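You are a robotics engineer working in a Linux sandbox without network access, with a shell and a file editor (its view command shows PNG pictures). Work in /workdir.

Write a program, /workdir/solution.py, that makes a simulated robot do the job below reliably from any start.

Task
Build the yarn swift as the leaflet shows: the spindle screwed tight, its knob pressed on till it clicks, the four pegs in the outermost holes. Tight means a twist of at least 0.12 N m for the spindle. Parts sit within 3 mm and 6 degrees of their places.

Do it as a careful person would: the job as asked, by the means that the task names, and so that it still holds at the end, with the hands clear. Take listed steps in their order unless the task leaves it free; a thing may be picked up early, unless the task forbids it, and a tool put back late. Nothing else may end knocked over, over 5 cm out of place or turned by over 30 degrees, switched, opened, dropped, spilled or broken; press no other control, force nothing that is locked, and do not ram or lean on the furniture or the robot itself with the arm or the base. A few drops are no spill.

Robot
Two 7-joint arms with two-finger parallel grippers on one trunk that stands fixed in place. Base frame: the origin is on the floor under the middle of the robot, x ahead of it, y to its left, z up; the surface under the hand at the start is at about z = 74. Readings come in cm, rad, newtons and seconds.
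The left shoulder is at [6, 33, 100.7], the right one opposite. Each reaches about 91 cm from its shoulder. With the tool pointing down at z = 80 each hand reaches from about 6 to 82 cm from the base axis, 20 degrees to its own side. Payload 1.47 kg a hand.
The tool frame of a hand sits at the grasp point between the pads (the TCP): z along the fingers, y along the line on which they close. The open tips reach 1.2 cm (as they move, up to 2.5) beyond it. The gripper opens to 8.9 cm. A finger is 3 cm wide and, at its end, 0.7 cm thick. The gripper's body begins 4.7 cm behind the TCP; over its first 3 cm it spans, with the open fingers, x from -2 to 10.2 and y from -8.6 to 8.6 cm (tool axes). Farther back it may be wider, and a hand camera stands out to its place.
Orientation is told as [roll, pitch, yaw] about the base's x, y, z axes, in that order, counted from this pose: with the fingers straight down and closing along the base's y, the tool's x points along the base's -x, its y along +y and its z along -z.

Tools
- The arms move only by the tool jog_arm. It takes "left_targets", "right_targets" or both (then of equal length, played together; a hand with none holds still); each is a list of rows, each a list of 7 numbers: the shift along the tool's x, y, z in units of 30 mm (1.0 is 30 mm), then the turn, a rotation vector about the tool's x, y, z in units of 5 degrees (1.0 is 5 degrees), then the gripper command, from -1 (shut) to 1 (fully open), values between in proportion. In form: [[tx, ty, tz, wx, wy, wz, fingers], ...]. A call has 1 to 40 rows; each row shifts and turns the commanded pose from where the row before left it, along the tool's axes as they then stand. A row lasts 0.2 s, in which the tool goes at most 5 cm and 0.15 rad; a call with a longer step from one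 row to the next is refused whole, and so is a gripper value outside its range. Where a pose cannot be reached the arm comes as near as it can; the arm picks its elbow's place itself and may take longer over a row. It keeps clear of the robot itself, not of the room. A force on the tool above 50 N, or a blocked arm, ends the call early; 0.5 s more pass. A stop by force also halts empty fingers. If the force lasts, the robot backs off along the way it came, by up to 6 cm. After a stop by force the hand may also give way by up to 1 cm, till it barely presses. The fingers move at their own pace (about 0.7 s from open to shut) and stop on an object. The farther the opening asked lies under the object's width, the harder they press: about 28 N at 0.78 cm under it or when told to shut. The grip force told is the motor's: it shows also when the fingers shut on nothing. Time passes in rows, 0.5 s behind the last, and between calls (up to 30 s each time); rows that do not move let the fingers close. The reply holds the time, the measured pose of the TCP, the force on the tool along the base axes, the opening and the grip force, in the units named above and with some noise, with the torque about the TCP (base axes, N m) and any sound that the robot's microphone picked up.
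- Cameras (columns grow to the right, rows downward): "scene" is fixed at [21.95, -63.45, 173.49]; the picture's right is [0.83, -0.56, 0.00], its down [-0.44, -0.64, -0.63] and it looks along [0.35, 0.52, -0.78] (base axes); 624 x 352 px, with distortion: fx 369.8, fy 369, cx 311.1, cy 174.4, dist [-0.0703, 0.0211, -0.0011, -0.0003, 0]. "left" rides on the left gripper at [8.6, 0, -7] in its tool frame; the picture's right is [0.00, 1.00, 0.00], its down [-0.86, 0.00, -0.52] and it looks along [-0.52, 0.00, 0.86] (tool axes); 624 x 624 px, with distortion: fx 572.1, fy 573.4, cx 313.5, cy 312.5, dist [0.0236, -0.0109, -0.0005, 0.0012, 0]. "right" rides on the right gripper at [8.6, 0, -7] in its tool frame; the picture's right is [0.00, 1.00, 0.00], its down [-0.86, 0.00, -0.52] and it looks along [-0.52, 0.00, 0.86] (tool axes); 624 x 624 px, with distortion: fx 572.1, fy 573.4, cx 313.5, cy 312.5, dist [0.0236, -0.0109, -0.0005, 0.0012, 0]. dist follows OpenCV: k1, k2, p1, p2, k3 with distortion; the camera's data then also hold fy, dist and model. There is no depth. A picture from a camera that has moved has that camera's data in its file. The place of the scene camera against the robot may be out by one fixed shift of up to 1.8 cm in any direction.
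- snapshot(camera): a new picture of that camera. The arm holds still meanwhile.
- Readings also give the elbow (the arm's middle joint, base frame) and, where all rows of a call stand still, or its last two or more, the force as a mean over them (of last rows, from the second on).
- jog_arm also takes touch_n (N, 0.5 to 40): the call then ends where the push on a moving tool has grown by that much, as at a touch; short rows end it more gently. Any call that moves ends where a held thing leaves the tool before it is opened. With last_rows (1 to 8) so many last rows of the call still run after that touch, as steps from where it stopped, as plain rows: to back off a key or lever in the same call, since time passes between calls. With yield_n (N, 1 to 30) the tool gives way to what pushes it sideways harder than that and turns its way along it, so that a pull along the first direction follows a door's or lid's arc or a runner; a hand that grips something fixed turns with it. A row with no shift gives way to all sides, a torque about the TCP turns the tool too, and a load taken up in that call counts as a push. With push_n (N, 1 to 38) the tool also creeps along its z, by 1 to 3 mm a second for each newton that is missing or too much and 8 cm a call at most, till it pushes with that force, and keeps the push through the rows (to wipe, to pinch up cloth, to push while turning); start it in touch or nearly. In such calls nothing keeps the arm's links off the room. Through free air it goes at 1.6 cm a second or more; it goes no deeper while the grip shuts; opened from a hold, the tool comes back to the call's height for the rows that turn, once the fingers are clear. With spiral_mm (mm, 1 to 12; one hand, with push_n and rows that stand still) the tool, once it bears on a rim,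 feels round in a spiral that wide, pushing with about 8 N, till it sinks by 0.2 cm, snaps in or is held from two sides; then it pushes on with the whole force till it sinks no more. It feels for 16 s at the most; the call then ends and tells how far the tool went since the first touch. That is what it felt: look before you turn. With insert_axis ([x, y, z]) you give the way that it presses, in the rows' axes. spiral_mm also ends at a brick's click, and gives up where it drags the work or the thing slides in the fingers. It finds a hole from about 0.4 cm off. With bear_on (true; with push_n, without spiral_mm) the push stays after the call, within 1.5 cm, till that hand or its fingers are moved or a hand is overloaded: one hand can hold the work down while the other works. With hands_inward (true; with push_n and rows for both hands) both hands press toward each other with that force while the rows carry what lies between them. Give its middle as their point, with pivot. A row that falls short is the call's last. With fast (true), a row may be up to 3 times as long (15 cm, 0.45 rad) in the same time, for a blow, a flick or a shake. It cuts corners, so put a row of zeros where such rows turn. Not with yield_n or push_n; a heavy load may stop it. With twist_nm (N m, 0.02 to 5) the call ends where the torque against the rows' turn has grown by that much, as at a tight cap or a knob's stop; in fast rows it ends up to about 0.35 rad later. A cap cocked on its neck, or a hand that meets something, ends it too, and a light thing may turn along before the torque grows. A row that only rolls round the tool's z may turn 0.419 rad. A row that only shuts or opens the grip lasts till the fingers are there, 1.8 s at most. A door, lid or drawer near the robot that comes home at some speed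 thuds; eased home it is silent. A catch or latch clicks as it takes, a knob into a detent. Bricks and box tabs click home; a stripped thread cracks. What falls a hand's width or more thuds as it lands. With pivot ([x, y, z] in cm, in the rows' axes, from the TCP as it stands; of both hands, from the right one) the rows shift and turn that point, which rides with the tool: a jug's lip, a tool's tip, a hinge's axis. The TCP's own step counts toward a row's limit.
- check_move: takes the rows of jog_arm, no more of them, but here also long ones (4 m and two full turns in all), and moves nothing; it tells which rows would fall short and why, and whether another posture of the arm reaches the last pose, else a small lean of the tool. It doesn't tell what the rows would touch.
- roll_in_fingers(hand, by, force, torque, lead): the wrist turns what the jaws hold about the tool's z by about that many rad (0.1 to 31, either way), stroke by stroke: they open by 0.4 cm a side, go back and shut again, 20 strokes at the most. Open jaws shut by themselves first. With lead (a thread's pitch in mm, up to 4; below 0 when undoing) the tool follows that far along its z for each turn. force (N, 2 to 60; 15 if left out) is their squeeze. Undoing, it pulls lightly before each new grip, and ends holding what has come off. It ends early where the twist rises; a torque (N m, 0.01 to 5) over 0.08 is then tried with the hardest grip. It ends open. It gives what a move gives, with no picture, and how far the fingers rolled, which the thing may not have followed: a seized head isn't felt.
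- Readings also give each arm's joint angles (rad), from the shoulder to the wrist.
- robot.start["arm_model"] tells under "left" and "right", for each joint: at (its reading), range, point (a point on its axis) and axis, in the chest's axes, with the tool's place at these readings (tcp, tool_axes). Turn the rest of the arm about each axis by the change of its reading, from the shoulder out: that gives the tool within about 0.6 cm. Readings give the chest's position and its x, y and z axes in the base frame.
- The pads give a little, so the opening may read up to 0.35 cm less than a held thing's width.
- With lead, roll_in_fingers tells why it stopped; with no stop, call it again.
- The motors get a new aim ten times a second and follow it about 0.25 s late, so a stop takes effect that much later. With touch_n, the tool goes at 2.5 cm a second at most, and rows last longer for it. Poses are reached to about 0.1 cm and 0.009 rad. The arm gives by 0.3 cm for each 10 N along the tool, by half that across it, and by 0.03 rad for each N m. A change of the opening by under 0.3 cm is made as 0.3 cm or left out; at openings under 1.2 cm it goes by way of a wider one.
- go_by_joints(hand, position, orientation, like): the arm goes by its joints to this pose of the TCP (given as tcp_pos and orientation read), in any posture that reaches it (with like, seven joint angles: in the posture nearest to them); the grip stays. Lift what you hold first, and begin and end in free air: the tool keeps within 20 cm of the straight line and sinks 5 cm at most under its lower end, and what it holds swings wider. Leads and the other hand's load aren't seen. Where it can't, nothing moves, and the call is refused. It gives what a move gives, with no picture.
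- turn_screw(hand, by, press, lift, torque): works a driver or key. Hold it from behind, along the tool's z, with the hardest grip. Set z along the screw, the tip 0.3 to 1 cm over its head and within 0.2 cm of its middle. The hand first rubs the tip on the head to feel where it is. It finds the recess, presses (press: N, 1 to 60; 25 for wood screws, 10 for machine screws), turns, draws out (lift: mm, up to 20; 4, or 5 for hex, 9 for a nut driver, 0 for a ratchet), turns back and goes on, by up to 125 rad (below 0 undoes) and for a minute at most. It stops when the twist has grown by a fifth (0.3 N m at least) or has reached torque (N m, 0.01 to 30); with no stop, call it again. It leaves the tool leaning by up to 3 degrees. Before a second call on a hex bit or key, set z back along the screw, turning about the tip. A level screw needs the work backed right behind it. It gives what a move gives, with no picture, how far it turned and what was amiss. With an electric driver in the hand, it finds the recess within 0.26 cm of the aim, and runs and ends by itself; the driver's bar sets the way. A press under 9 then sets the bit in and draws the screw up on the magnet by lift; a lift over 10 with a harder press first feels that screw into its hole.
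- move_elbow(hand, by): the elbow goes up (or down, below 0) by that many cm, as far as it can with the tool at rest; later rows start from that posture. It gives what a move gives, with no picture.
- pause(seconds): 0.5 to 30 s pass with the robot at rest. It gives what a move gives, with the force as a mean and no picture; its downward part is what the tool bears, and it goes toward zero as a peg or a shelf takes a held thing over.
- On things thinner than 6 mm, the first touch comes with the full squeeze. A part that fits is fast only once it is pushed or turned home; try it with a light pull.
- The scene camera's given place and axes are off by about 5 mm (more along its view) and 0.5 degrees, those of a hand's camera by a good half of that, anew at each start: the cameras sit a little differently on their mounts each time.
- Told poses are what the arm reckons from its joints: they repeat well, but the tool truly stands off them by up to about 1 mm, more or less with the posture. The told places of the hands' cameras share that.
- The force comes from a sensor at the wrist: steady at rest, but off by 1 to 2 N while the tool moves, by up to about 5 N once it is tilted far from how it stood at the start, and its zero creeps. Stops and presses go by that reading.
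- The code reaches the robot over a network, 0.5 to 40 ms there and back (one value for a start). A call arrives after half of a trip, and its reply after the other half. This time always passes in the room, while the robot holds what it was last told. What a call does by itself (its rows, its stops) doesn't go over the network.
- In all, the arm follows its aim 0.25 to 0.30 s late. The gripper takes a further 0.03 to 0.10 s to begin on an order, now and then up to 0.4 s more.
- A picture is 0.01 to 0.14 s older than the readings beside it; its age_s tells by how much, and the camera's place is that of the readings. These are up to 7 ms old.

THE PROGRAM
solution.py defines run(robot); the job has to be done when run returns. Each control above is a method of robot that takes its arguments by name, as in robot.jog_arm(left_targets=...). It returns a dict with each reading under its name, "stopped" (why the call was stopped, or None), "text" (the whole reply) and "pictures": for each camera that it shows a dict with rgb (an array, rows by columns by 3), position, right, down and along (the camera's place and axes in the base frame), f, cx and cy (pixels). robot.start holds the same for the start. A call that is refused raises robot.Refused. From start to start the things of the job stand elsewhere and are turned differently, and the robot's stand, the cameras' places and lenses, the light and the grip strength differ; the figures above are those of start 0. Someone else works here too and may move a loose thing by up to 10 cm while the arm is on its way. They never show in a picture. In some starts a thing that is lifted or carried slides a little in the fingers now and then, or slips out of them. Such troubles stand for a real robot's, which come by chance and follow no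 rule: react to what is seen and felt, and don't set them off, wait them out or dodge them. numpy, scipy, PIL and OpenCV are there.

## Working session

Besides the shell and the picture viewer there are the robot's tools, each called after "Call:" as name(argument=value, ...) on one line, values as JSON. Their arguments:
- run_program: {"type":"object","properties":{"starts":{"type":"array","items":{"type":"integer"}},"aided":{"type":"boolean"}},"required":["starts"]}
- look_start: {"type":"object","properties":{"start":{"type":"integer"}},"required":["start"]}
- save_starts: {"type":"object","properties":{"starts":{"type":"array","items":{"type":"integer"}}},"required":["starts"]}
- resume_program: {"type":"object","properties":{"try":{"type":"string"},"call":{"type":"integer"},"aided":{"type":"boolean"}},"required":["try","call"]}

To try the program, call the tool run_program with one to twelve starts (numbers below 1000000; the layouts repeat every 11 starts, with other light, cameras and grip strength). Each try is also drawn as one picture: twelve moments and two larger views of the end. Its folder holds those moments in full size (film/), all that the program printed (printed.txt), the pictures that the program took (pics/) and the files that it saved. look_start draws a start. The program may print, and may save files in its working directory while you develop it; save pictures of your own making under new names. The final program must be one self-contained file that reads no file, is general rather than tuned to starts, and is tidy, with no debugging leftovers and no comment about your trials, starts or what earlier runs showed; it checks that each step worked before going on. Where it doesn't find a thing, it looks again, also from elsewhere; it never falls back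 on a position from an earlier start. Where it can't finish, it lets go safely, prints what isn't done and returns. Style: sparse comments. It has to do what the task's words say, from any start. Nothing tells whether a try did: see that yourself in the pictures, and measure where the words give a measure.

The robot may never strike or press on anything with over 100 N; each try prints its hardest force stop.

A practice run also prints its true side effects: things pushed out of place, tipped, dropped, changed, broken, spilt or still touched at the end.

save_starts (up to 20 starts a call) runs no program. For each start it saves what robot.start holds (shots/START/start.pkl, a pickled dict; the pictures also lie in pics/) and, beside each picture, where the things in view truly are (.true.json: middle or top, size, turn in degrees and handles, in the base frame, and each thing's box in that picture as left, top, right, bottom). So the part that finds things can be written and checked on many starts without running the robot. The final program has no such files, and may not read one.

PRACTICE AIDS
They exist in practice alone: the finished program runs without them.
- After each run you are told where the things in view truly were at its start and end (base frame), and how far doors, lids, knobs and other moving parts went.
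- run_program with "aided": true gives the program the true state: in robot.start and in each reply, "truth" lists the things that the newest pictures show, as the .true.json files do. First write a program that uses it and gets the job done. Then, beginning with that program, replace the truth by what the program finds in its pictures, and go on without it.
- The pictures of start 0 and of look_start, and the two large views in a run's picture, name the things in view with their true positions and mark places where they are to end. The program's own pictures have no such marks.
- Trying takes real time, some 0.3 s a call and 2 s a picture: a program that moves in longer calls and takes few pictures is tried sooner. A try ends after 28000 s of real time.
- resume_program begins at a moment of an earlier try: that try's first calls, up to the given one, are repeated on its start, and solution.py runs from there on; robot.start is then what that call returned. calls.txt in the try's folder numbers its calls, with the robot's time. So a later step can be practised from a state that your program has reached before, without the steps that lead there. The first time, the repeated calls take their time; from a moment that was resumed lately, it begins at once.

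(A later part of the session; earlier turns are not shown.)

```bash
cd /workdir && cat dev/vis0.py dev/m8.py
```

```text
def sample(image, uv):
    flat = np.asarray(uv, np.float32).reshape(-1, 2)
    pad = -len(flat) % 1024
    grid = np.concatenate([flat, np.zeros((pad, 2), np.float32)]).reshape(-1, 1024, 2)
    out = cv2.remap(image, grid, None, cv2.INTER_LINEAR, borderMode=cv2.BORDER_REPLICATE)
    return out.reshape(-1, *image.shape[2:])[:len(flat)].reshape(*uv.shape[:-1], *image.shape[2:])

class Camera:
    def __init__(self): self.mount=Pose()

class View:
    def __init__(self, picture, camera, tool, width):
        self.rgb=picture['rgb']; self.camera=camera; self.tool=tool; self.width=width
        self.image=cv2.GaussianBlur(self.rgb.astype(np.float32),(0,0),0.8)
        self.told=Pose(picture['position'],turn(turn_of(np.array([picture[k] for k in('right','down','along')]).T)))
        self.focal=np.array([picture['f'],picture['fy']]); self.centre=np.array([picture['cx'],picture['cy']]); self.dist=picture['dist']
    @property
    def pose(self): return self.told@self.camera.mount
    def pixels(self, points):
        c=self.pose.local(points); depth=np.maximum(c[...,2],1e-3)
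        x,y=np.clip(c[...,0]/depth,-1,1),np.clip(c[...,1]/depth,-1,1)
        k1,k2,p1,p2,k3=self.dist; r=x*x+y*y; k=1+r*(k1+r*(k2+r*k3))
        return np.stack([x*k+2*p1*x*y+p2*(r+2*x*x),y*k+p1*(r+2*y*y)+2*p2*x*y],-1)*self.focal+self.centre
    def within(self,uv,m=4): return ((uv>m)&(uv<np.array(self.rgb.shape[1::-1])-1-m)).all(-1)
    def ray(self,uv):
        K=np.array([[self.focal[0],0,self.centre[0]],[0,self.focal[1],self.centre[1]],[0,0,1]])
        n=cv2.undistortPoints(np.array(uv,float).reshape(-1,1,2),K,np.array(self.dist)).reshape(-1,2)
        return np.c_[n,np.ones(len(n))]@self.pose.R.T
    def onz(self,uv,z):
        d=self.ray(uv); p=self.pose.p; return p+d*((z-p[2])/d[:,2])[:,None]

class Thing:
    def __init__(self,kind,pose,shape=None): self.kind=kind; self.shape=shape or SHAPES[kind]; self.pose=pose
    def at(self,view): return self.pose

def edges(thing,view,others=()):
    s=thing.shape; pose=thing.at(view); eye=view.pose.p; e=pose.local(eye)
    i,sil=s.contour(e)
    P=pose(s.points[i]); uv=view.pixels(P); ok=view.within(uv)
    ok&=~((uv[:,1]>380)&(np.abs(uv[:,0]-312)>180))
    i,sil,P,uv=i[ok],sil[ok],P[ok],uv[ok]
    ok=~s.hides(s.points[i],e,-0.03)
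    for o in others:
        if o is not thing:
            q=o.at(view); ok&=~o.shape.hides(q.local(P),q.local(eye),0.05)
    i,sil,P,uv=i[ok],sil[ok],P[ok],uv[ok]
    t=unit(view.pixels(P+0.02*s.tangents[i]@pose.R.T)-uv); n=t[:,::-1]*[1,-1]
    out=view.pixels(P+0.02*(s.one[i]+s.other[i])@pose.R.T)-uv
    n*=np.where(np.sum(n*out,1)<0,-1,1)[:,None]
    return i,sil,P,uv,n

def match(view,uv,n,reach):
    steps=np.arange(-reach-2,reach+3); t=n[:,::-1]*[1,-1]
    line=uv[:,None]+n[:,None]*steps[:,None]
    prof=sum(sample(view.image,line+k*t[:,None]) for k in(-1.5,0,1.5))/3
    g=norm(prof[:,2:]-prof[:,:-2])/2
    a,b,c=g[:,:-2],g[:,1:-1],g[:,2:]; off=steps[2:-2]
    score=np.where((b>=a)&(b>c),b,0)*np.exp(-0.5*(off/reach)**2)
    k=score.argmax(1); r=np.arange(len(k)); a,b,c=a[r,k],b[r,k],c[r,k]
    return off[k]+np.clip(0.5*(a-c)/np.minimum(a-2*b+c,-1e-6),-.5,.5),np.where(score[r,k]>0,b,0)

def fit(things,views,cameras=(),reaches=(12,8,5,3,3),others=(),sig=None):
    n=6*(len(things)+len(cameras)); start=[t.pose for t in things]+[c.mount for c in cameras]
    sig=np.concatenate([sig if sig is not None else np.tile([2,2,2,.3,.3,.3],len(things))]+[[.3]*3+[.005]*3]*len(cameras))
    for reach in reaches:
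        M=[]
        for k,t in enumerate(things):
            for v in views:
                i,sil,P,uv,nn=edges(t,v,list(things)+list(others))
                if len(i)<3: continue
                d,s=match(v,uv,nn,reach)
                M.append((k,t,v,i,uv+nn*d[:,None],nn,np.clip((s-2)/8,0,1)*np.where(sil,1,.3)))
        for it in range(3):
            now=[t.pose for t in things]+[c.mount for c in cameras]
            x=np.concatenate([np.r_[a.p-b.p,turn_of(a.R@b.R.T)] for a,b in zip(now,start)])
            A=np.diag(1/sig**2); b=-x/sig**2; res=[]
            for k,t,v,i,goal,nn,w in M:
                pose=t.at(v); P=pose(t.shape.points[i]); r=np.sum(nn*(goal-v.pixels(P)),1)
                c=v.pose.local(P); g=np.c_[nn,-np.sum(nn*c[:,:2],1)/c[:,2]]*v.focal[0]/c[:,2:]
                J=np.zeros((len(r),n)); gw=g@v.pose.R.T
                J[:,6*k:6*k+6]=np.c_[gw,np.cross(P-pose.p,gw)]
                if v.camera in cameras:
                    j=6*(len(things)+cameras.index(v.camera)); J[:,j:j+6]=-np.c_[g,np.cross(c,g)]
                ww=w/(1+(r/(reach/4))**2)**2/4
                A+=J.T@(J*ww[:,None]); b+=J.T@(ww*r); res.append((t,v,i,r,w,c[:,2]))
            d=np.linalg.solve(A,b).reshape(-1,6)
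            for t,e in zip(things,d): t.pose=Pose(t.pose.p+e[:3],turn(e[3:])@t.pose.R)
            for c,e in zip(cameras,d[len(things):]): c.mount=c.mount@Pose(e[:3],turn(e[3:]))
    return res

def draw(view,things,s=1,box=None):
    im=np.ascontiguousarray(view.rgb[...,::-1]); x0=y0=0
    if box is not None: x0,y0,w,h=box; im=im[y0:y0+h,x0:x0+w]
    im=cv2.resize(im,None,fx=s,fy=s,interpolation=cv2.INTER_CUBIC)
    for t in things:
        i,sil,P,uv,n=edges(t,view,things)
        for u,k in zip(uv,sil): cv2.circle(im,tuple(np.round(((u-[x0,y0]+.5)*s-.5)*16).astype(int)),16,(0,255,0) if k else (0,0,255),-1,cv2.LINE_AA,4)
    return im
import pickle,sys; sys.path.insert(0,'dev')
for f in ('src/a_head.py','src/b_shapes.py','dev/vis0.py'): exec(open(f).read())
from scipy.optimize import least_squares
np.set_printoptions(precision=3,suppress=True,linewidth=170)
a=np.arcsin(0.51716); MN=Pose([8.64,0,-7],np.array([[0,1,0],[-np.cos(a),0,-np.sin(a)],[-np.sin(a),0,np.cos(a)]]).T)
M={(1,'left'):([-0.074,-0.245,-0.068],[-0.148,0.104,0.16]),(1,'right'):([-0.006,0.099,-0.603],[-0.079,0.145,-0.266]),(12,'left'):([0.073,-0.365,-0.378],[-0.041,-0.15,0]),(12,'right'):([-0.083,0.165,-0.092],[-0.081,0.033,-0.381]),(10,'left'):([0.033,0,0.246],[0.074,-0.061,0.082]),(10,'right'):([0.018,-0.268,0.108],[0.073,0.09,-0.062])}
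def reach(w): return np.sqrt(5.5**2-(w/2-0.9)**2)-2.94
def wires(d,w,side):
    a,b,top,th,ex,g0,gs=d; z=reach(w); y=w/2+g0+gs*(w-4); t=np.linspace(0,1,12)[:,None]
    L=[((-a,y,z-0.7),(-a,y,z-1.9)),((-1.1,y,z-b),(1.0,y,z-b)),((ex,y+0.35,z-top),(ex,y+th-0.1,z-top)),((ex+0.08,y+th,z-0.6),(ex+0.08,y+th,z-1.5))]
    return [(np.array(p)+t*(np.array(q)-p))*[1,side,1] for p,q in L]
V={};base={}
for (s,h),(p,r) in M.items():
    log=pickle.load(open(f'data/c{s}.pkl','rb')); c=Camera(); base[s,h]=c.mount=Pose(p,turn(np.array(r)*DEG))
    V[s,h]=[View(l['pic'],c,Pose(),l['w']) for l in log if l['tag']=='fingers' and l['hand']==h][:5]
    for v in V[s,h]: v.told=MN
keys=list(V)
def solve(x,freed,prior):
    def setm(x):
        for i,k in enumerate(keys): V[k][0].camera.mount=base[k]@Pose(x[7+6*i:10+6*i],turn(x[10+6*i:13+6*i]))
    d0=x[:7].copy()
    for rr in (6,3,3):
        setm(x); Ms=[]
        for k in keys:
            for v in V[k]:
                for side in(-1,1):
                    for g,W in enumerate(wires(x[:7],v.width,side)):
                        uv=v.pixels(W); t=unit(uv[-1]-uv[0]); n=np.tile(t[::-1]*[1,-1],(12,1))
                        o,s=match(v,uv,n,rr); Ms.append((v,side,g,uv+n*o[:,None],n,np.clip((s-3)/6,0,1)*v.within(uv)))
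        def f(x):
            setm(x)
            r=[w*np.sum(n*(v.pixels(wires(x[:7],v.width,side)[g])-goal),1) for v,side,g,goal,n,w in Ms]
            r=np.concatenate(r); r=np.sign(r)*np.sqrt(np.log1p(r*r))
            return np.r_[r,x[7:]/np.tile([.03]*3+[.001]*3,6)*prior,(x[:7]-d0)*(np.array([0,0,0,0,300,0,0]) if freed else 1e5)]
        o=least_squares(f,x,x_scale=np.r_[[.1]*7,np.tile([.1]*3+[.01]*3,6)],max_nfev=6); x=o.x
    print('dims',x[:7].round(4).tolist(),np.median(np.abs(o.fun[o.fun!=0])))
    for e in x[7:].reshape(6,6): print(e[:3],e[3:]/DEG,'at 20',e[:3]+np.cross(e[3:],[0,0,20]))
    return x
x=solve(np.r_[1.447,.213,.248,.687,1.52,0,0,np.zeros(36)],True,1)
x=solve(x,False,0.02)
```

Call:
run_program(starts=[12,13,14,15,16,17,18,19,20,21], aided=true)

```text
start 12: the program ran to its end; ended at 67 s after 52 calls; force stops 0; side effects: none; picture: runs/018_start12/film.png
truly, at the start (base frame, cm): cross foot middle [62.5, 25.0, 76.1], turned -90.0 degrees; glide washer middle [75.1, -9.1, 75.3], turned -67.0 degrees; blue swift arm middle [52.5, 19.5, 75.8], turned -90.0 degrees; white swift arm middle [52.5, -25.5, 75.8], turned -90.0 degrees; hub disc middle [69.8, -34.3, 75.3], turned -147.0 degrees; skein peg middle [70.6, -21.2, 79.7], turned 99.0 degrees; skein peg middle [64.0, -25.3, 76.1], turned -1.0 degrees; skein peg middle [68.0, -26.3, 79.7], turned -89.0 degrees; skein peg middle [68.9, -42.8, 79.7], turned -48.0 degrees; crank pin middle [70.7, 33.8, 78.0], turned -105.0 degrees; crank grip middle [67.2, 28.8, 76.7], turned 107.0 degrees; spindle middle [71.4, 6.6, 76.1], turned -176.0 degrees; spindle knob middle [81.1, -36.8, 76.1], turned -1.0 degrees; swift foot middle [65.0, -3.0, 76.1], turned -90.0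 degrees; swift work board middle [65.0, -3.0, 75.4], turned -90.0 degrees
truly, at the end (base frame, cm): cross foot middle [62.5, 25.0, 76.1], turned -90.0 degrees; glide washer middle [75.1, -9.1, 75.3], turned -67.0 degrees; blue swift arm middle [52.5, 19.5, 75.8], turned -90.0 degrees; white swift arm middle [52.5, -25.5, 75.8], turned -90.0 degrees; skein peg middle [70.6, -21.2, 79.7], turned 99.0 degrees; crank pin middle [70.7, 33.8, 78.0], turned -105.0 degrees; crank grip middle [67.2, 28.8, 76.7], turned 107.0 degrees; spindle middle [71.4, 6.6, 76.1], turned -176.0 degrees

start 13: the program ran to its end; ended at 69 s after 52 calls; force stops 0; side effects: none; picture: runs/018_start13/film.png
truly, at the start (base frame, cm): cross foot middle [62.3, 31.7, 76.1], turned 101.0 degrees; glide washer middle [74.4, -11.0, 75.3], turned -132.0 degrees; blue swift arm middle [52.5, 19.5, 75.8], turned -90.0 degrees; white swift arm middle [56.5, -43.9, 75.7], turned 85.0 degrees; hub disc middle [65.4, -41.7, 75.3], turned -39.0 degrees; skein peg middle [65.4, 11.6, 79.7], turned -93.0 degrees; skein peg middle [80.7, -44.8, 78.8], turned -120.0 degrees; skein peg middle [64.4, -36.2, 79.7], turned -141.0 degrees; skein peg middle [87.5, -33.4, 75.1], turned 115.0 degrees; crank pin middle [70.4, 29.2, 78.0], turned -114.0 degrees; crank grip middle [81.2, 25.6, 76.7], turned 38.0 degrees; spindle middle [73.8, 11.8, 76.1], turned -106.0 degrees; spindle knob middle [68.4, -26.3, 76.1], turned -174.0 degrees
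truly, at the end (base frame, cm): cross foot middle [62.3, 31.7, 76.1], turned 101.0 degrees; glide washer middle [74.4, -11.0, 75.3], turned -132.0 degrees; blue swift arm middle [52.5, 19.5, 75.8], turned -90.0 degrees; white swift arm middle [56.5, -43.9, 75.7], turned 85.0 degrees; skein peg middle [65.4, 11.6, 79.7], turned -93.0 degrees; skein peg middle [80.7, -44.8, 78.8], turned -120.0 degrees; crank pin middle [70.4, 29.2, 78.0], turned -114.0 degrees; crank grip middle [81.2, 25.6, 76.7], turned 38.0 degrees; spindle middle [73.8, 11.8, 76.1], turned -106.0 degrees

start 14: the program ran to its end; ended at 67 s after 52 calls; force stops 0; side effects: none; picture: runs/018_start14/film.png
truly, at the start (base frame, cm): cross foot middle [62.5, 35.0, 76.1], turned -90.0 degrees; glide washer middle [66.9, -13.9, 75.7], turned 107.0 degrees; blue swift arm middle [52.5, 29.5, 75.8], turned -90.0 degrees; white swift arm middle [43.3, -14.3, 75.6], turned 34.0 degrees; hub disc middle [81.1, -20.9, 75.3], turned 108.0 degrees; skein peg middle [80.3, -8.7, 79.7], turned -96.0 degrees; skein peg middle [70.3, -23.8, 79.7], turned 68.0 degrees; skein peg middle [68.0, -30.0, 76.0], turned -89.0 degrees; skein peg middle [79.3, -29.1, 79.7], turned -177.0 degrees; crank pin middle [67.4, 47.6, 78.0], turned 19.0 degrees; crank grip middle [75.2, 38.0, 76.7], turned 2.0 degrees; spindle middle [76.7, 4.3, 76.1], turned 47.0 degrees; spindle knob middle [68.6, -36.7, 75.2], turned 128.0 degrees; swift foot middle [65.0, 7.0, 76.1], turned -90.0 degrees; swift work board middle [65.0, 7.0, 75.4], turned -90.0 degrees
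truly, at the end (base frame, cm): cross foot middle [62.5, 35.0, 76.1], turned -90.0 degrees; blue swift arm middle [52.5, 29.5, 75.8], turned -90.0 degrees; white swift arm middle [43.3, -14.3, 75.6], turned 34.0 degrees; skein peg middle [68.0, -30.0, 76.0], turned -89.0 degrees; skein peg middle [79.3, -29.1, 79.7], turned -177.0 degrees; spindle knob middle [68.6, -36.7, 75.2], turned 128.0 degrees

start 15: the program ran to its end; ended at 67 s after 52 calls; force stops 0; side effects: none; picture: runs/018_start15/film.png
truly, at the start (base frame, cm): cross foot middle [62.5, 30.0, 76.1], turned -90.0 degrees; glide washer middle [69.9, -18.3, 75.3], turned -22.0 degrees; blue swift arm middle [52.5, 24.5, 75.8], turned -90.0 degrees; white swift arm middle [43.2, -21.9, 75.4], turned 71.0 degrees; hub disc middle [81.2, -31.9, 75.3], turned 7.0 degrees; skein peg middle [70.6, -9.6, 79.7], turned -134.0 degrees; skein peg middle [64.5, -24.1, 80.3], turned 148.0 degrees; skein peg middle [82.6, -25.9, 78.8], turned -44.0 degrees; skein peg middle [75.6, -39.5, 78.8], turned 20.0 degrees; crank pin middle [68.0, 28.5, 78.0], turned 124.0 degrees; crank grip middle [78.8, 27.5, 76.7], turned -41.0 degrees; spindle middle [77.5, -0.1, 76.2], turned 144.0 degrees; spindle knob middle [68.7, -28.5, 76.1], turned -86.0 degrees; swift foot middle [65.0, 2.0, 76.1], turned -90.0 degrees
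truly, at the end (base frame, cm): cross foot middle [62.5, 30.0, 76.1], turned -90.0 degrees; glide washer middle [69.9, -18.3, 75.3], turned -22.0 degrees; blue swift arm middle [52.5, 24.5, 75.8], turned -90.0 degrees; white swift arm middle [43.2, -21.9, 75.4], turned 71.0 degrees; hub disc middle [81.2, -31.9, 75.3], turned 7.0 degrees; skein peg middle [70.6, -9.6, 79.7], turned -134.0 degrees; skein peg middle [64.5, -24.1, 80.3], turned 148.0 degrees; skein peg middle [82.6, -25.9, 78.8], turned -44.0 degrees; skein peg middle [75.6, -39.5, 78.8], turned 20.0 degrees; spindle middle [77.5, -0.1, 76.2], turned 144.0 degrees; spindle knob middle [68.7, -28.5, 76.1], turned -86.0 degrees

start 16: the program ran to its end; ended at 68 s after 52 calls; force stops 0; side effects: none; picture: runs/018_start16/film.png
truly, at the start (base frame, cm): cross foot middle [62.5, 40.0, 76.1], turned -90.0 degrees; glide washer middle [71.0, 7.9, 75.3], turned -9.0 degrees; blue swift arm middle [52.5, 34.5, 75.8], turned -90.0 degrees; white swift arm middle [49.2, -12.8, 75.8], turned -114.0 degrees; hub disc middle [65.4, -12.6, 75.6], turned -35.0 degrees; skein peg middle [78.0, 19.6, 79.7], turned 52.0 degrees; skein peg middle [60.6, -28.7, 79.7], turned 124.0 degrees; skein peg middle [79.9, -19.4, 79.7], turned 180.0 degrees; skein peg middle [77.5, -34.2, 75.1], turned 11.0 degrees; crank pin middle [81.0, 52.0, 78.0], turned -172.0 degrees; crank grip middle [68.6, 49.8, 76.7], turned -146.0 degrees; spindle middle [71.7, 20.1, 76.1], turned -21.0 degrees; spindle knob middle [70.2, -22.6, 76.1], turned -60.0 degrees
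truly, at the end (base frame, cm): cross foot middle [62.5, 40.0, 76.1], turned -90.0 degrees; glide washer middle [71.0, 7.9, 75.3], turned -9.0 degrees; blue swift arm middle [52.5, 34.5, 75.8], turned -90.0 degrees; white swift arm middle [49.2, -12.8, 75.8], turned -114.0 degrees; hub disc middle [65.4, -12.6, 75.6], turned -35.0 degrees; skein peg middle [78.0, 19.6, 79.7], turned 52.0 degrees; skein peg middle [60.6, -28.7, 79.7], turned 124.0 degrees; skein peg middle [79.9, -19.4, 79.7], turned 180.0 degrees; skein peg middle [77.5, -34.2, 75.1], turned 11.0 degrees; crank pin middle [81.0, 52.0, 78.0], turned -172.0 degrees; crank grip middle [68.6, 49.8, 76.7], turned -146.0 degrees; spindle middle [71.7, 20.1, 76.1], turned -21.0 degrees; spindle knob middle [70.2, -22.6, 76.1], turned -60.0 degrees

start 17: the program ran to its end; ended at 67 s after 52 calls; force stops 0; side effects: none; picture: runs/018_start17/film.png
truly, at the start (base frame, cm): cross foot middle [62.5, 25.0, 76.1], turned -90.0 degrees; glide washer middle [72.6, 4.0, 75.3], turned 91.0 degrees; blue swift arm middle [52.5, 19.5, 75.8], turned -90.0 degrees; white swift arm middle [57.2, -42.4, 75.8], turned -95.0 degrees; hub disc middle [70.6, -28.0, 75.3], turned -9.0 degrees; skein peg middle [74.3, -3.1, 79.7], turned 101.0 degrees; skein peg middle [64.8, -23.3, 76.2], turned -13.0 degrees; skein peg middle [81.6, -27.3, 79.7], turned 1.0 degrees; skein peg middle [82.6, -43.4, 78.8], turned -15.0 degrees; crank pin middle [73.0, 40.3, 77.1], turned -8.0 degrees; crank grip middle [66.7, 27.7, 76.7], turned -175.0 degrees; spindle middle [72.6, -9.5, 76.1], turned -64.0 degrees; spindle knob middle [66.9, -42.2, 76.1], turned 17.0 degrees; swift foot middle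 [65.0, -3.0, 76.1], turned -90.0 degrees; swift work board middle [65.0, -3.0, 75.4], turned -90.0 degrees
truly, at the end (base frame, cm): cross foot middle [62.5, 25.0, 76.1], turned -90.0 degrees; glide washer middle [72.6, 4.0, 75.3], turned 91.0 degrees; blue swift arm middle [52.5, 19.5, 75.8], turned -90.0 degrees; white swift arm middle [57.2, -42.4, 75.8], turned -95.0 degrees; hub disc middle [70.6, -28.0, 75.3], turned -9.0 degrees; skein peg middle [74.3, -3.1, 79.7], turned 101.0 degrees; skein peg middle [64.8, -23.3, 76.2], turned -13.0 degrees; skein peg middle [81.6, -27.3, 79.7], turned 1.0 degrees; skein peg middle [82.6, -43.4, 78.8], turned -15.0 degrees; crank pin middle [73.0, 40.3, 77.1], turned -8.0 degrees; crank grip middle [66.7, 27.7, 76.7], turned -175.0 degrees; spindle middle [72.6, -9.5, 76.1], turned -64.0 degrees; spindle knob middle [66.9, -42.2, 76.1], turned 17.0 degrees

start 18: the program ran to its end; ended at 69 s after 52 calls; force stops 0; side effects: none; picture: runs/018_start18/film.png
truly, at the start (base frame, cm): cross foot middle [66.6, 53.2, 76.0], turned -137.0 degrees; glide washer middle [61.6, -4.1, 75.8], turned 147.0 degrees; blue swift arm middle [52.5, 34.5, 75.8], turned -90.0 degrees; white swift arm middle [52.5, -10.5, 75.8], turned -90.0 degrees; hub disc middle [81.9, -25.3, 75.3], turned 146.0 degrees; skein peg middle [73.6, -2.2, 79.7], turned -179.0 degrees; skein peg middle [60.9, -19.1, 79.7], turned 11.0 degrees; skein peg middle [81.4, -18.1, 79.7], turned 100.0 degrees; skein peg middle [71.4, -16.3, 79.7], turned -10.0 degrees; crank pin middle [67.4, 36.0, 78.0], turned 155.0 degrees; crank grip middle [72.1, 37.3, 76.7], turned -74.0 degrees; spindle middle [69.8, 29.5,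 76.2], turned -97.0 degrees; spindle knob middle [63.8, -27.6, 76.1], turned -7.0 degrees; swift foot middle [65.0, 12.0, 76.1], turned -90.0 degrees; swift work board middle [65.0, 12.0, 75.4], turned -90.0 degrees
truly, at the end (base frame, cm): cross foot middle [66.6, 53.2, 76.0], turned -137.0 degrees; glide washer middle [61.6, -4.1, 75.8], turned 147.0 degrees; blue swift arm middle [52.5, 34.5, 75.8], turned -90.0 degrees; white swift arm middle [52.5, -10.5, 75.8], turned -90.0 degrees; hub disc middle [81.9, -25.3, 75.3], turned 146.0 degrees; skein peg middle [73.6, -2.2, 79.7], turned -179.0 degrees; skein peg middle [60.9, -19.1, 79.7], turned 11.0 degrees; skein peg middle [81.4, -18.1, 79.7], turned 100.0 degrees; skein peg middle [71.4, -16.3, 79.7], turned -10.0 degrees; crank pin middle [67.4, 36.0, 78.0], turned 155.0 degrees; crank grip middle [72.1, 37.3, 76.7], turned -74.0 degrees; spindle middle [69.8, 29.5, 76.2], turned -97.0 degrees

start 19: the program ran to its end; ended at 68 s after 52 calls; force stops 0; side effects: none; picture: runs/018_start19/film.png
truly, at the start (base frame, cm): cross foot middle [62.5, 40.0, 76.1], turned -90.0 degrees; glide washer middle [72.3, 6.4, 75.3], turned -111.0 degrees; blue swift arm middle [52.5, 34.5, 75.8], turned -90.0 degrees; white swift arm middle [48.4, -12.2, 75.8], turned 94.0 degrees; hub disc middle [80.7, -25.0, 75.3], turned 133.0 degrees; skein peg middle [69.1, -1.7, 77.0], turned -10.0 degrees; skein peg middle [70.6, -14.9, 79.7], turned -85.0 degrees; skein peg middle [83.0, -18.3, 78.8], turned -52.0 degrees; skein peg middle [71.2, -23.0, 79.7], turned 120.0 degrees; crank pin middle [69.7, 52.3, 78.0], turned 108.0 degrees; crank grip middle [70.4, 44.0, 76.7],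 turned -47.0 degrees; spindle middle [71.7, 29.1, 76.1], turned -133.0 degrees; spindle knob middle [79.2, -12.1, 76.1], turned 137.0 degrees; swift foot middle [65.0, 12.0, 76.1], turned -90.0 degrees; swift work board middle [65.0, 12.0, 75.4], turned -90.0 degrees
truly, at the end (base frame, cm): cross foot middle [62.5, 40.0, 76.1], turned -90.0 degrees; glide washer middle [72.3, 6.4, 75.3], turned -111.0 degrees; blue swift arm middle [52.5, 34.5, 75.8], turned -90.0 degrees; white swift arm middle [48.4, -12.2, 75.8], turned 94.0 degrees; hub disc middle [80.7, -25.0, 75.3], turned 133.0 degrees; skein peg middle [69.1, -1.7, 77.0], turned -10.0 degrees; skein peg middle [70.6, -14.9, 79.7], turned -85.0 degrees; skein peg middle [83.0, -18.3, 78.8], turned -52.0 degrees; skein peg middle [71.2, -23.0, 79.7], turned 120.0 degrees; spindle middle [71.7, 29.1, 76.1], turned -133.0 degrees; spindle knob middle [79.2, -12.1, 76.1], turned 137.0 degrees

start 20: the program ran to its end; ended at 67 s after 52 calls; force stops 0; side effects: none; picture: runs/018_start20/film.png
truly, at the start (base frame, cm): cross foot middle [62.5, 25.0, 76.1], turned -90.0 degrees; glide washer middle [69.0, -20.5, 75.3], turned 114.0 degrees; blue swift arm middle [52.5, 19.5, 75.8], turned -90.0 degrees; white swift arm middle [48.4, -28.5, 75.8], turned -56.0 degrees; hub disc middle [82.3, -30.6, 75.2], turned -140.0 degrees; skein peg middle [75.2, 3.9, 79.7], turned 154.0 degrees; skein peg middle [62.0, -34.1, 79.7], turned -82.0 degrees; skein peg middle [79.2, -37.9, 79.7], turned -93.0 degrees; skein peg middle [70.7, -40.6, 79.7], turned -159.0 degrees; crank pin middle [77.3, 35.4, 78.0], turned 174.0 degrees; crank grip middle [68.7, 27.0, 76.7], turned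 67.0 degrees; spindle middle [69.5, 12.3, 76.1], turned 106.0 degrees; spindle knob middle [71.3, -27.1, 76.1], turned 19.0 degrees; swift foot middle [65.0, -3.0, 76.1], turned -90.0 degrees; swift work board middle [65.0, -3.0, 75.4], turned -90.0 degrees
truly, at the end (base frame, cm): cross foot middle [62.5, 25.0, 76.1], turned -90.0 degrees; glide washer middle [69.0, -20.5, 75.3], turned 114.0 degrees; blue swift arm middle [52.5, 19.5, 75.8], turned -90.0 degrees; white swift arm middle [48.4, -28.5, 75.8], turned -56.0 degrees; hub disc middle [82.3, -30.6, 75.2], turned -140.0 degrees; skein peg middle [75.2, 3.9, 79.7], turned 154.0 degrees; skein peg middle [62.0, -34.1, 79.7], turned -82.0 degrees; skein peg middle [79.2, -37.9, 79.7], turned -93.0 degrees; skein peg middle [70.7, -40.6, 79.7], turned -159.0 degrees; crank pin middle [77.3, 35.4, 78.0], turned 174.0 degrees; crank grip middle [68.7, 27.0, 76.7], turned 67.0 degrees; spindle middle [69.5, 12.3, 76.1], turned 106.0 degrees; spindle knob middle [71.3, -27.1, 76.1], turned 19.0 degrees

start 21: the program ran to its end; ended at 68 s after 52 calls; force stops 0; side effects: none; picture: runs/018_start21/film.png
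truly, at the start (base frame, cm): cross foot middle [62.5, 35.0, 76.1], turned -90.0 degrees; glide washer middle [78.4, -2.6, 75.3], turned 71.0 degrees; blue swift arm middle [52.5, 29.5, 75.8], turned -90.0 degrees; white swift arm middle [52.5, -15.5, 75.8], turned -90.0 degrees; hub disc middle [65.4, -24.2, 75.3], turned 10.0 degrees; skein peg middle [69.8, -1.7, 79.7], turned -79.0 degrees; skein peg middle [71.7, -33.0, 79.7], turned -27.0 degrees; skein peg middle [70.3, -25.6, 79.7], turned -78.0 degrees; skein peg middle [64.1, -15.8, 79.7], turned -99.0 degrees; crank pin middle [72.1, 36.8, 78.0], turned -159.0 degrees; crank grip middle [70.0, 44.6, 76.7], turned 57.0 degrees; spindle middle [77.4, 22.4, 76.2], turned 140.0 degrees; spindle knob middle [68.2, -18.3, 76.1], turned 86.0 degrees; swift foot middle [65.0, 7.0, 76.1], turned -90.0 degrees; swift work board middle [65.0, 7.0, 75.4], turned -90.0 degrees
truly, at the end (base frame, cm): cross foot middle [62.5, 35.0, 76.1], turned -90.0 degrees; blue swift arm middle [52.5, 29.5, 75.8], turned -90.0 degrees; white swift arm middle [52.5, -15.5, 75.8], turned -90.0 degrees; crank pin middle [72.1, 36.8, 78.0], turned -159.0 degrees; crank grip middle [70.0, 44.6, 76.7], turned 57.0 degrees; spindle knob middle [68.2, -18.3, 76.1], turned 86.0 degrees
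```

```bash
cd /workdir && mkdir -p data/sv && cp runs/017_start11/log.pkl data/sv/11.pkl && for s in 12 13 14 15 16 17 18 19 20 21; do cp runs/018_start$s/log.pkl data/sv/$s.pkl; done; ls -la data/sv; cat > dev/svshow.py <<'E'
import pickle,sys,cv2,numpy as np
s=sys.argv[1]; log=pickle.load(open(f'data/sv/{s}.pkl','rb'))
ims=[cv2.resize(cv2.imdecode(l['pic']['rgb'],1)[...,::-1],(416,416),interpolation=cv2.INTER_AREA) for l in log if l['tag']=='survey']
o=[0,1,2,8,7,6,5,4,3,9,10,11]
ims=[ims[i] for i in o]
cv2.imwrite('v/a.png',np.vstack([np.hstack(ims[i*3:i*3+3]) for i in range(4)]))
print(log[0]['truth'][:2]); print({k:v for k,v in log[0]['pic'].items() if k!='rgb'})
E
python3 dev/svshow.py 14
```

```text
total 92600
drwxr-xr-x 2 agent agent     4096 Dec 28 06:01 .
drwxr-xr-x 3 agent agent     4096 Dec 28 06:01 ..
-rw-r--r-- 1 agent agent  8341911 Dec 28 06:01 11.pkl
-rw-r--r-- 1 agent agent  7455436 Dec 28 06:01 12.pkl
-rw-r--r-- 1 agent agent 10394299 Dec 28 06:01 13.pkl
-rw-r--r-- 1 agent agent  8395568 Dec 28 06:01 14.pkl
-rw-r--r-- 1 agent agent  8374379 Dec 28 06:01 15.pkl
-rw-r--r-- 1 agent agent  9414926 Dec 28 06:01 16.pkl
-rw-r--r-- 1 agent agent  8402529 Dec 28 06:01 17.pkl
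-rw-r--r-- 1 agent agent  9113175 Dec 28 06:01 18.pkl
-rw-r--r-- 1 agent agent  8907927 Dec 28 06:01 19.pkl
-rw-r--r-- 1 agent agent  8665531 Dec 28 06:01 20.pkl
-rw-r--r-- 1 agent agent  7329080 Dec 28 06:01 21.pkl
[{'name': 'cross foot', 'centre': [62.5, 35.0, 76.1], 'size': [23.0, 3.6, 2.4], 'yaw': -90.0, 'tilt': 0, 'foot_top_z': [74.9, 77.3]}, {'name': 'glide washer', 'centre': [66.9, -13.9, 75.7], 'size': [4.2, 4.0, 0.8], 'yaw': 107.0, 'tilt': 12, 'foot_top_z': [74.7, 76.6]}]
{'position': array([ 74.48,  50.  , 116.74]), 'right': array([ 0.0012, -1.    , -0.0027]), 'down': array([-0.9944, -0.0015,  0.1066]), 'along': array([-0.1066,  0.0025, -0.9943]), 'f': 572.1, 'cx': 313.5, 'cy': 312.5, 'fy': 573.4, 'dist': array([ 0.0236, -0.0109, -0.0005,  0.0012,  0.    ]), 'model': 'radial', 'age_s': 0.024}
```

View /workdir/v/a.png

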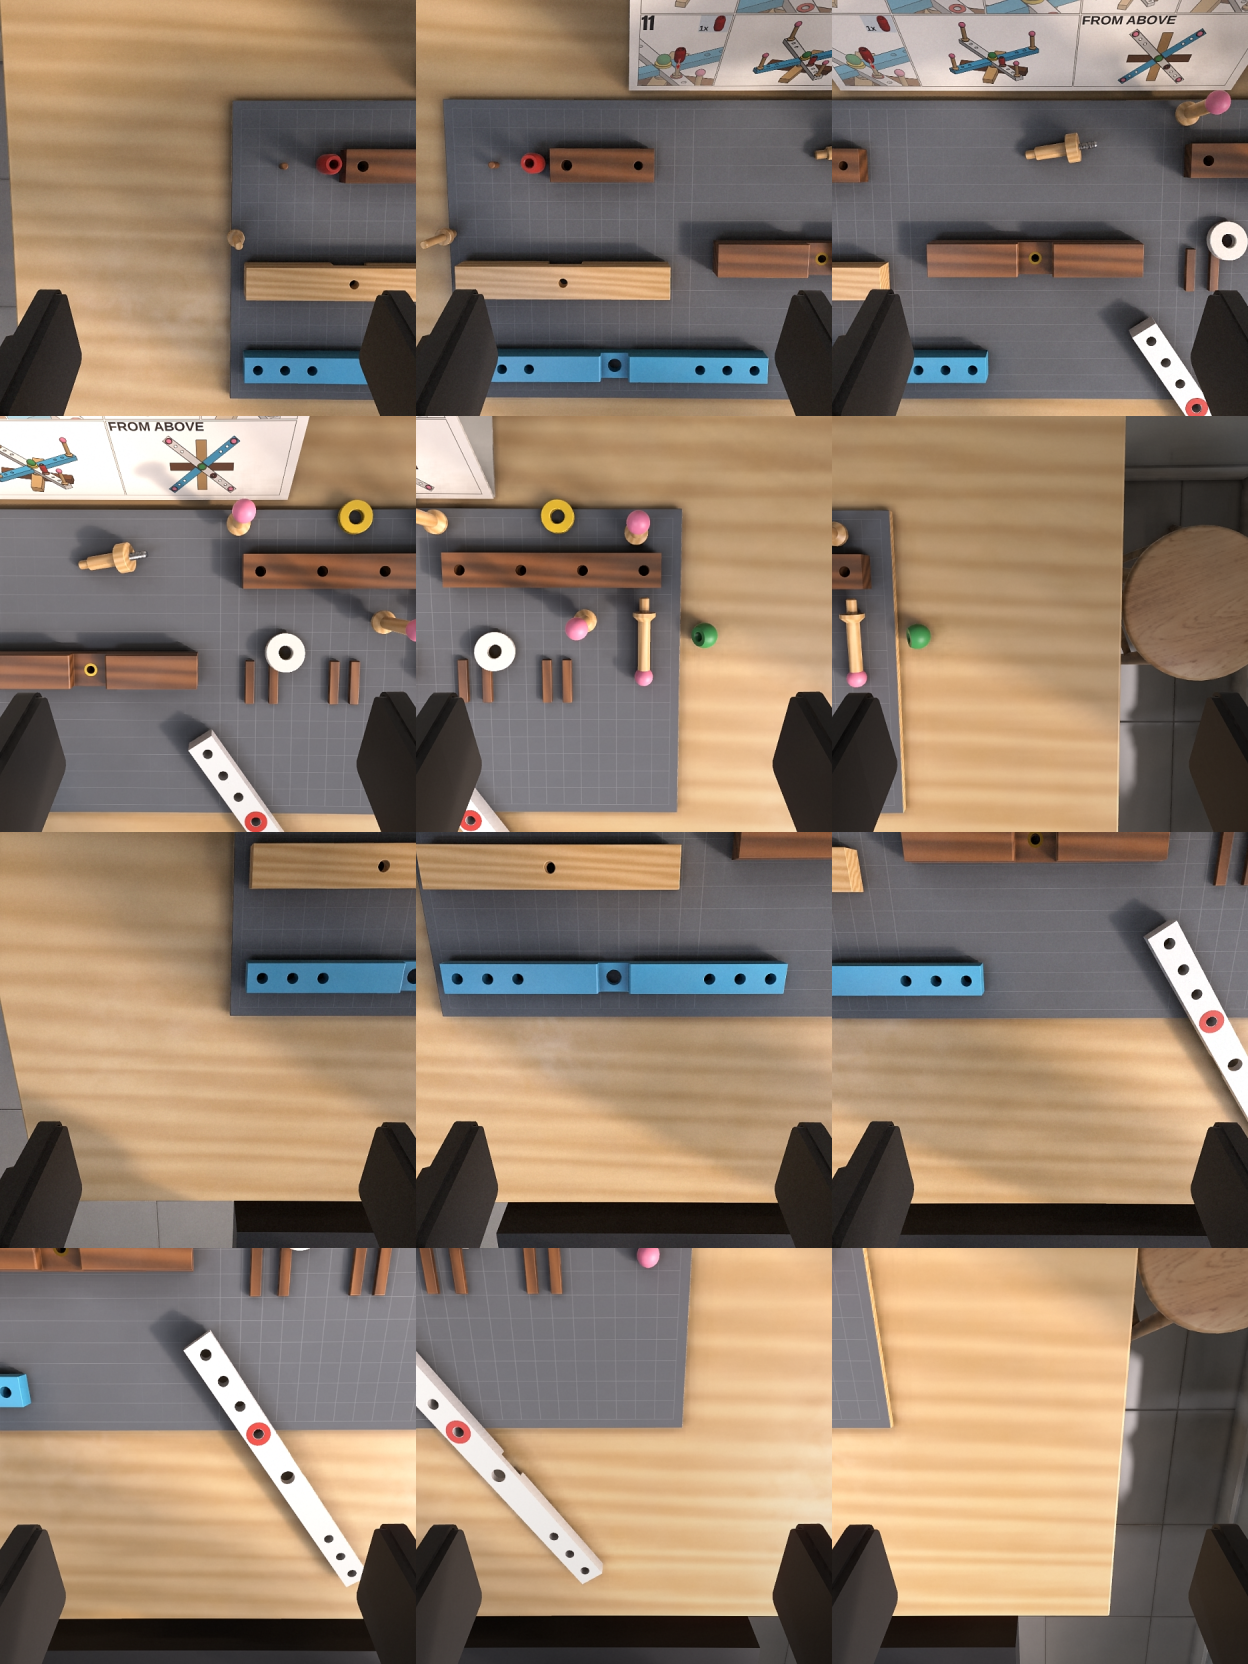

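```bash
cd /workdir && cat > dev/svshow2.py <<'E'
import pickle,sys,cv2,numpy as np
k=int(sys.argv[1]); ims=[]
for s in range(11,22):
    log=[l for l in pickle.load(open(f'data/sv/{s}.pkl','rb')) if l['tag']=='survey']
    im=cv2.resize(cv2.imdecode(log[k]['pic']['rgb'],1)[...,::-1],(468,468),interpolation=cv2.INTER_AREA)
    cv2.putText(im,str(s),(5,20),0,.7,(0,0,255),2); ims.append(im)
ims.append(ims[0]*0)
cv2.imwrite(sys.argv[2],np.vstack([np.hstack(ims[i*4:i*4+4]) for i in range(3)]))
E
python3 dev/svshow2.py 7 v/a.png; python3 dev/svshow2.py 1 v/b.png
```

```text
(no output)
```

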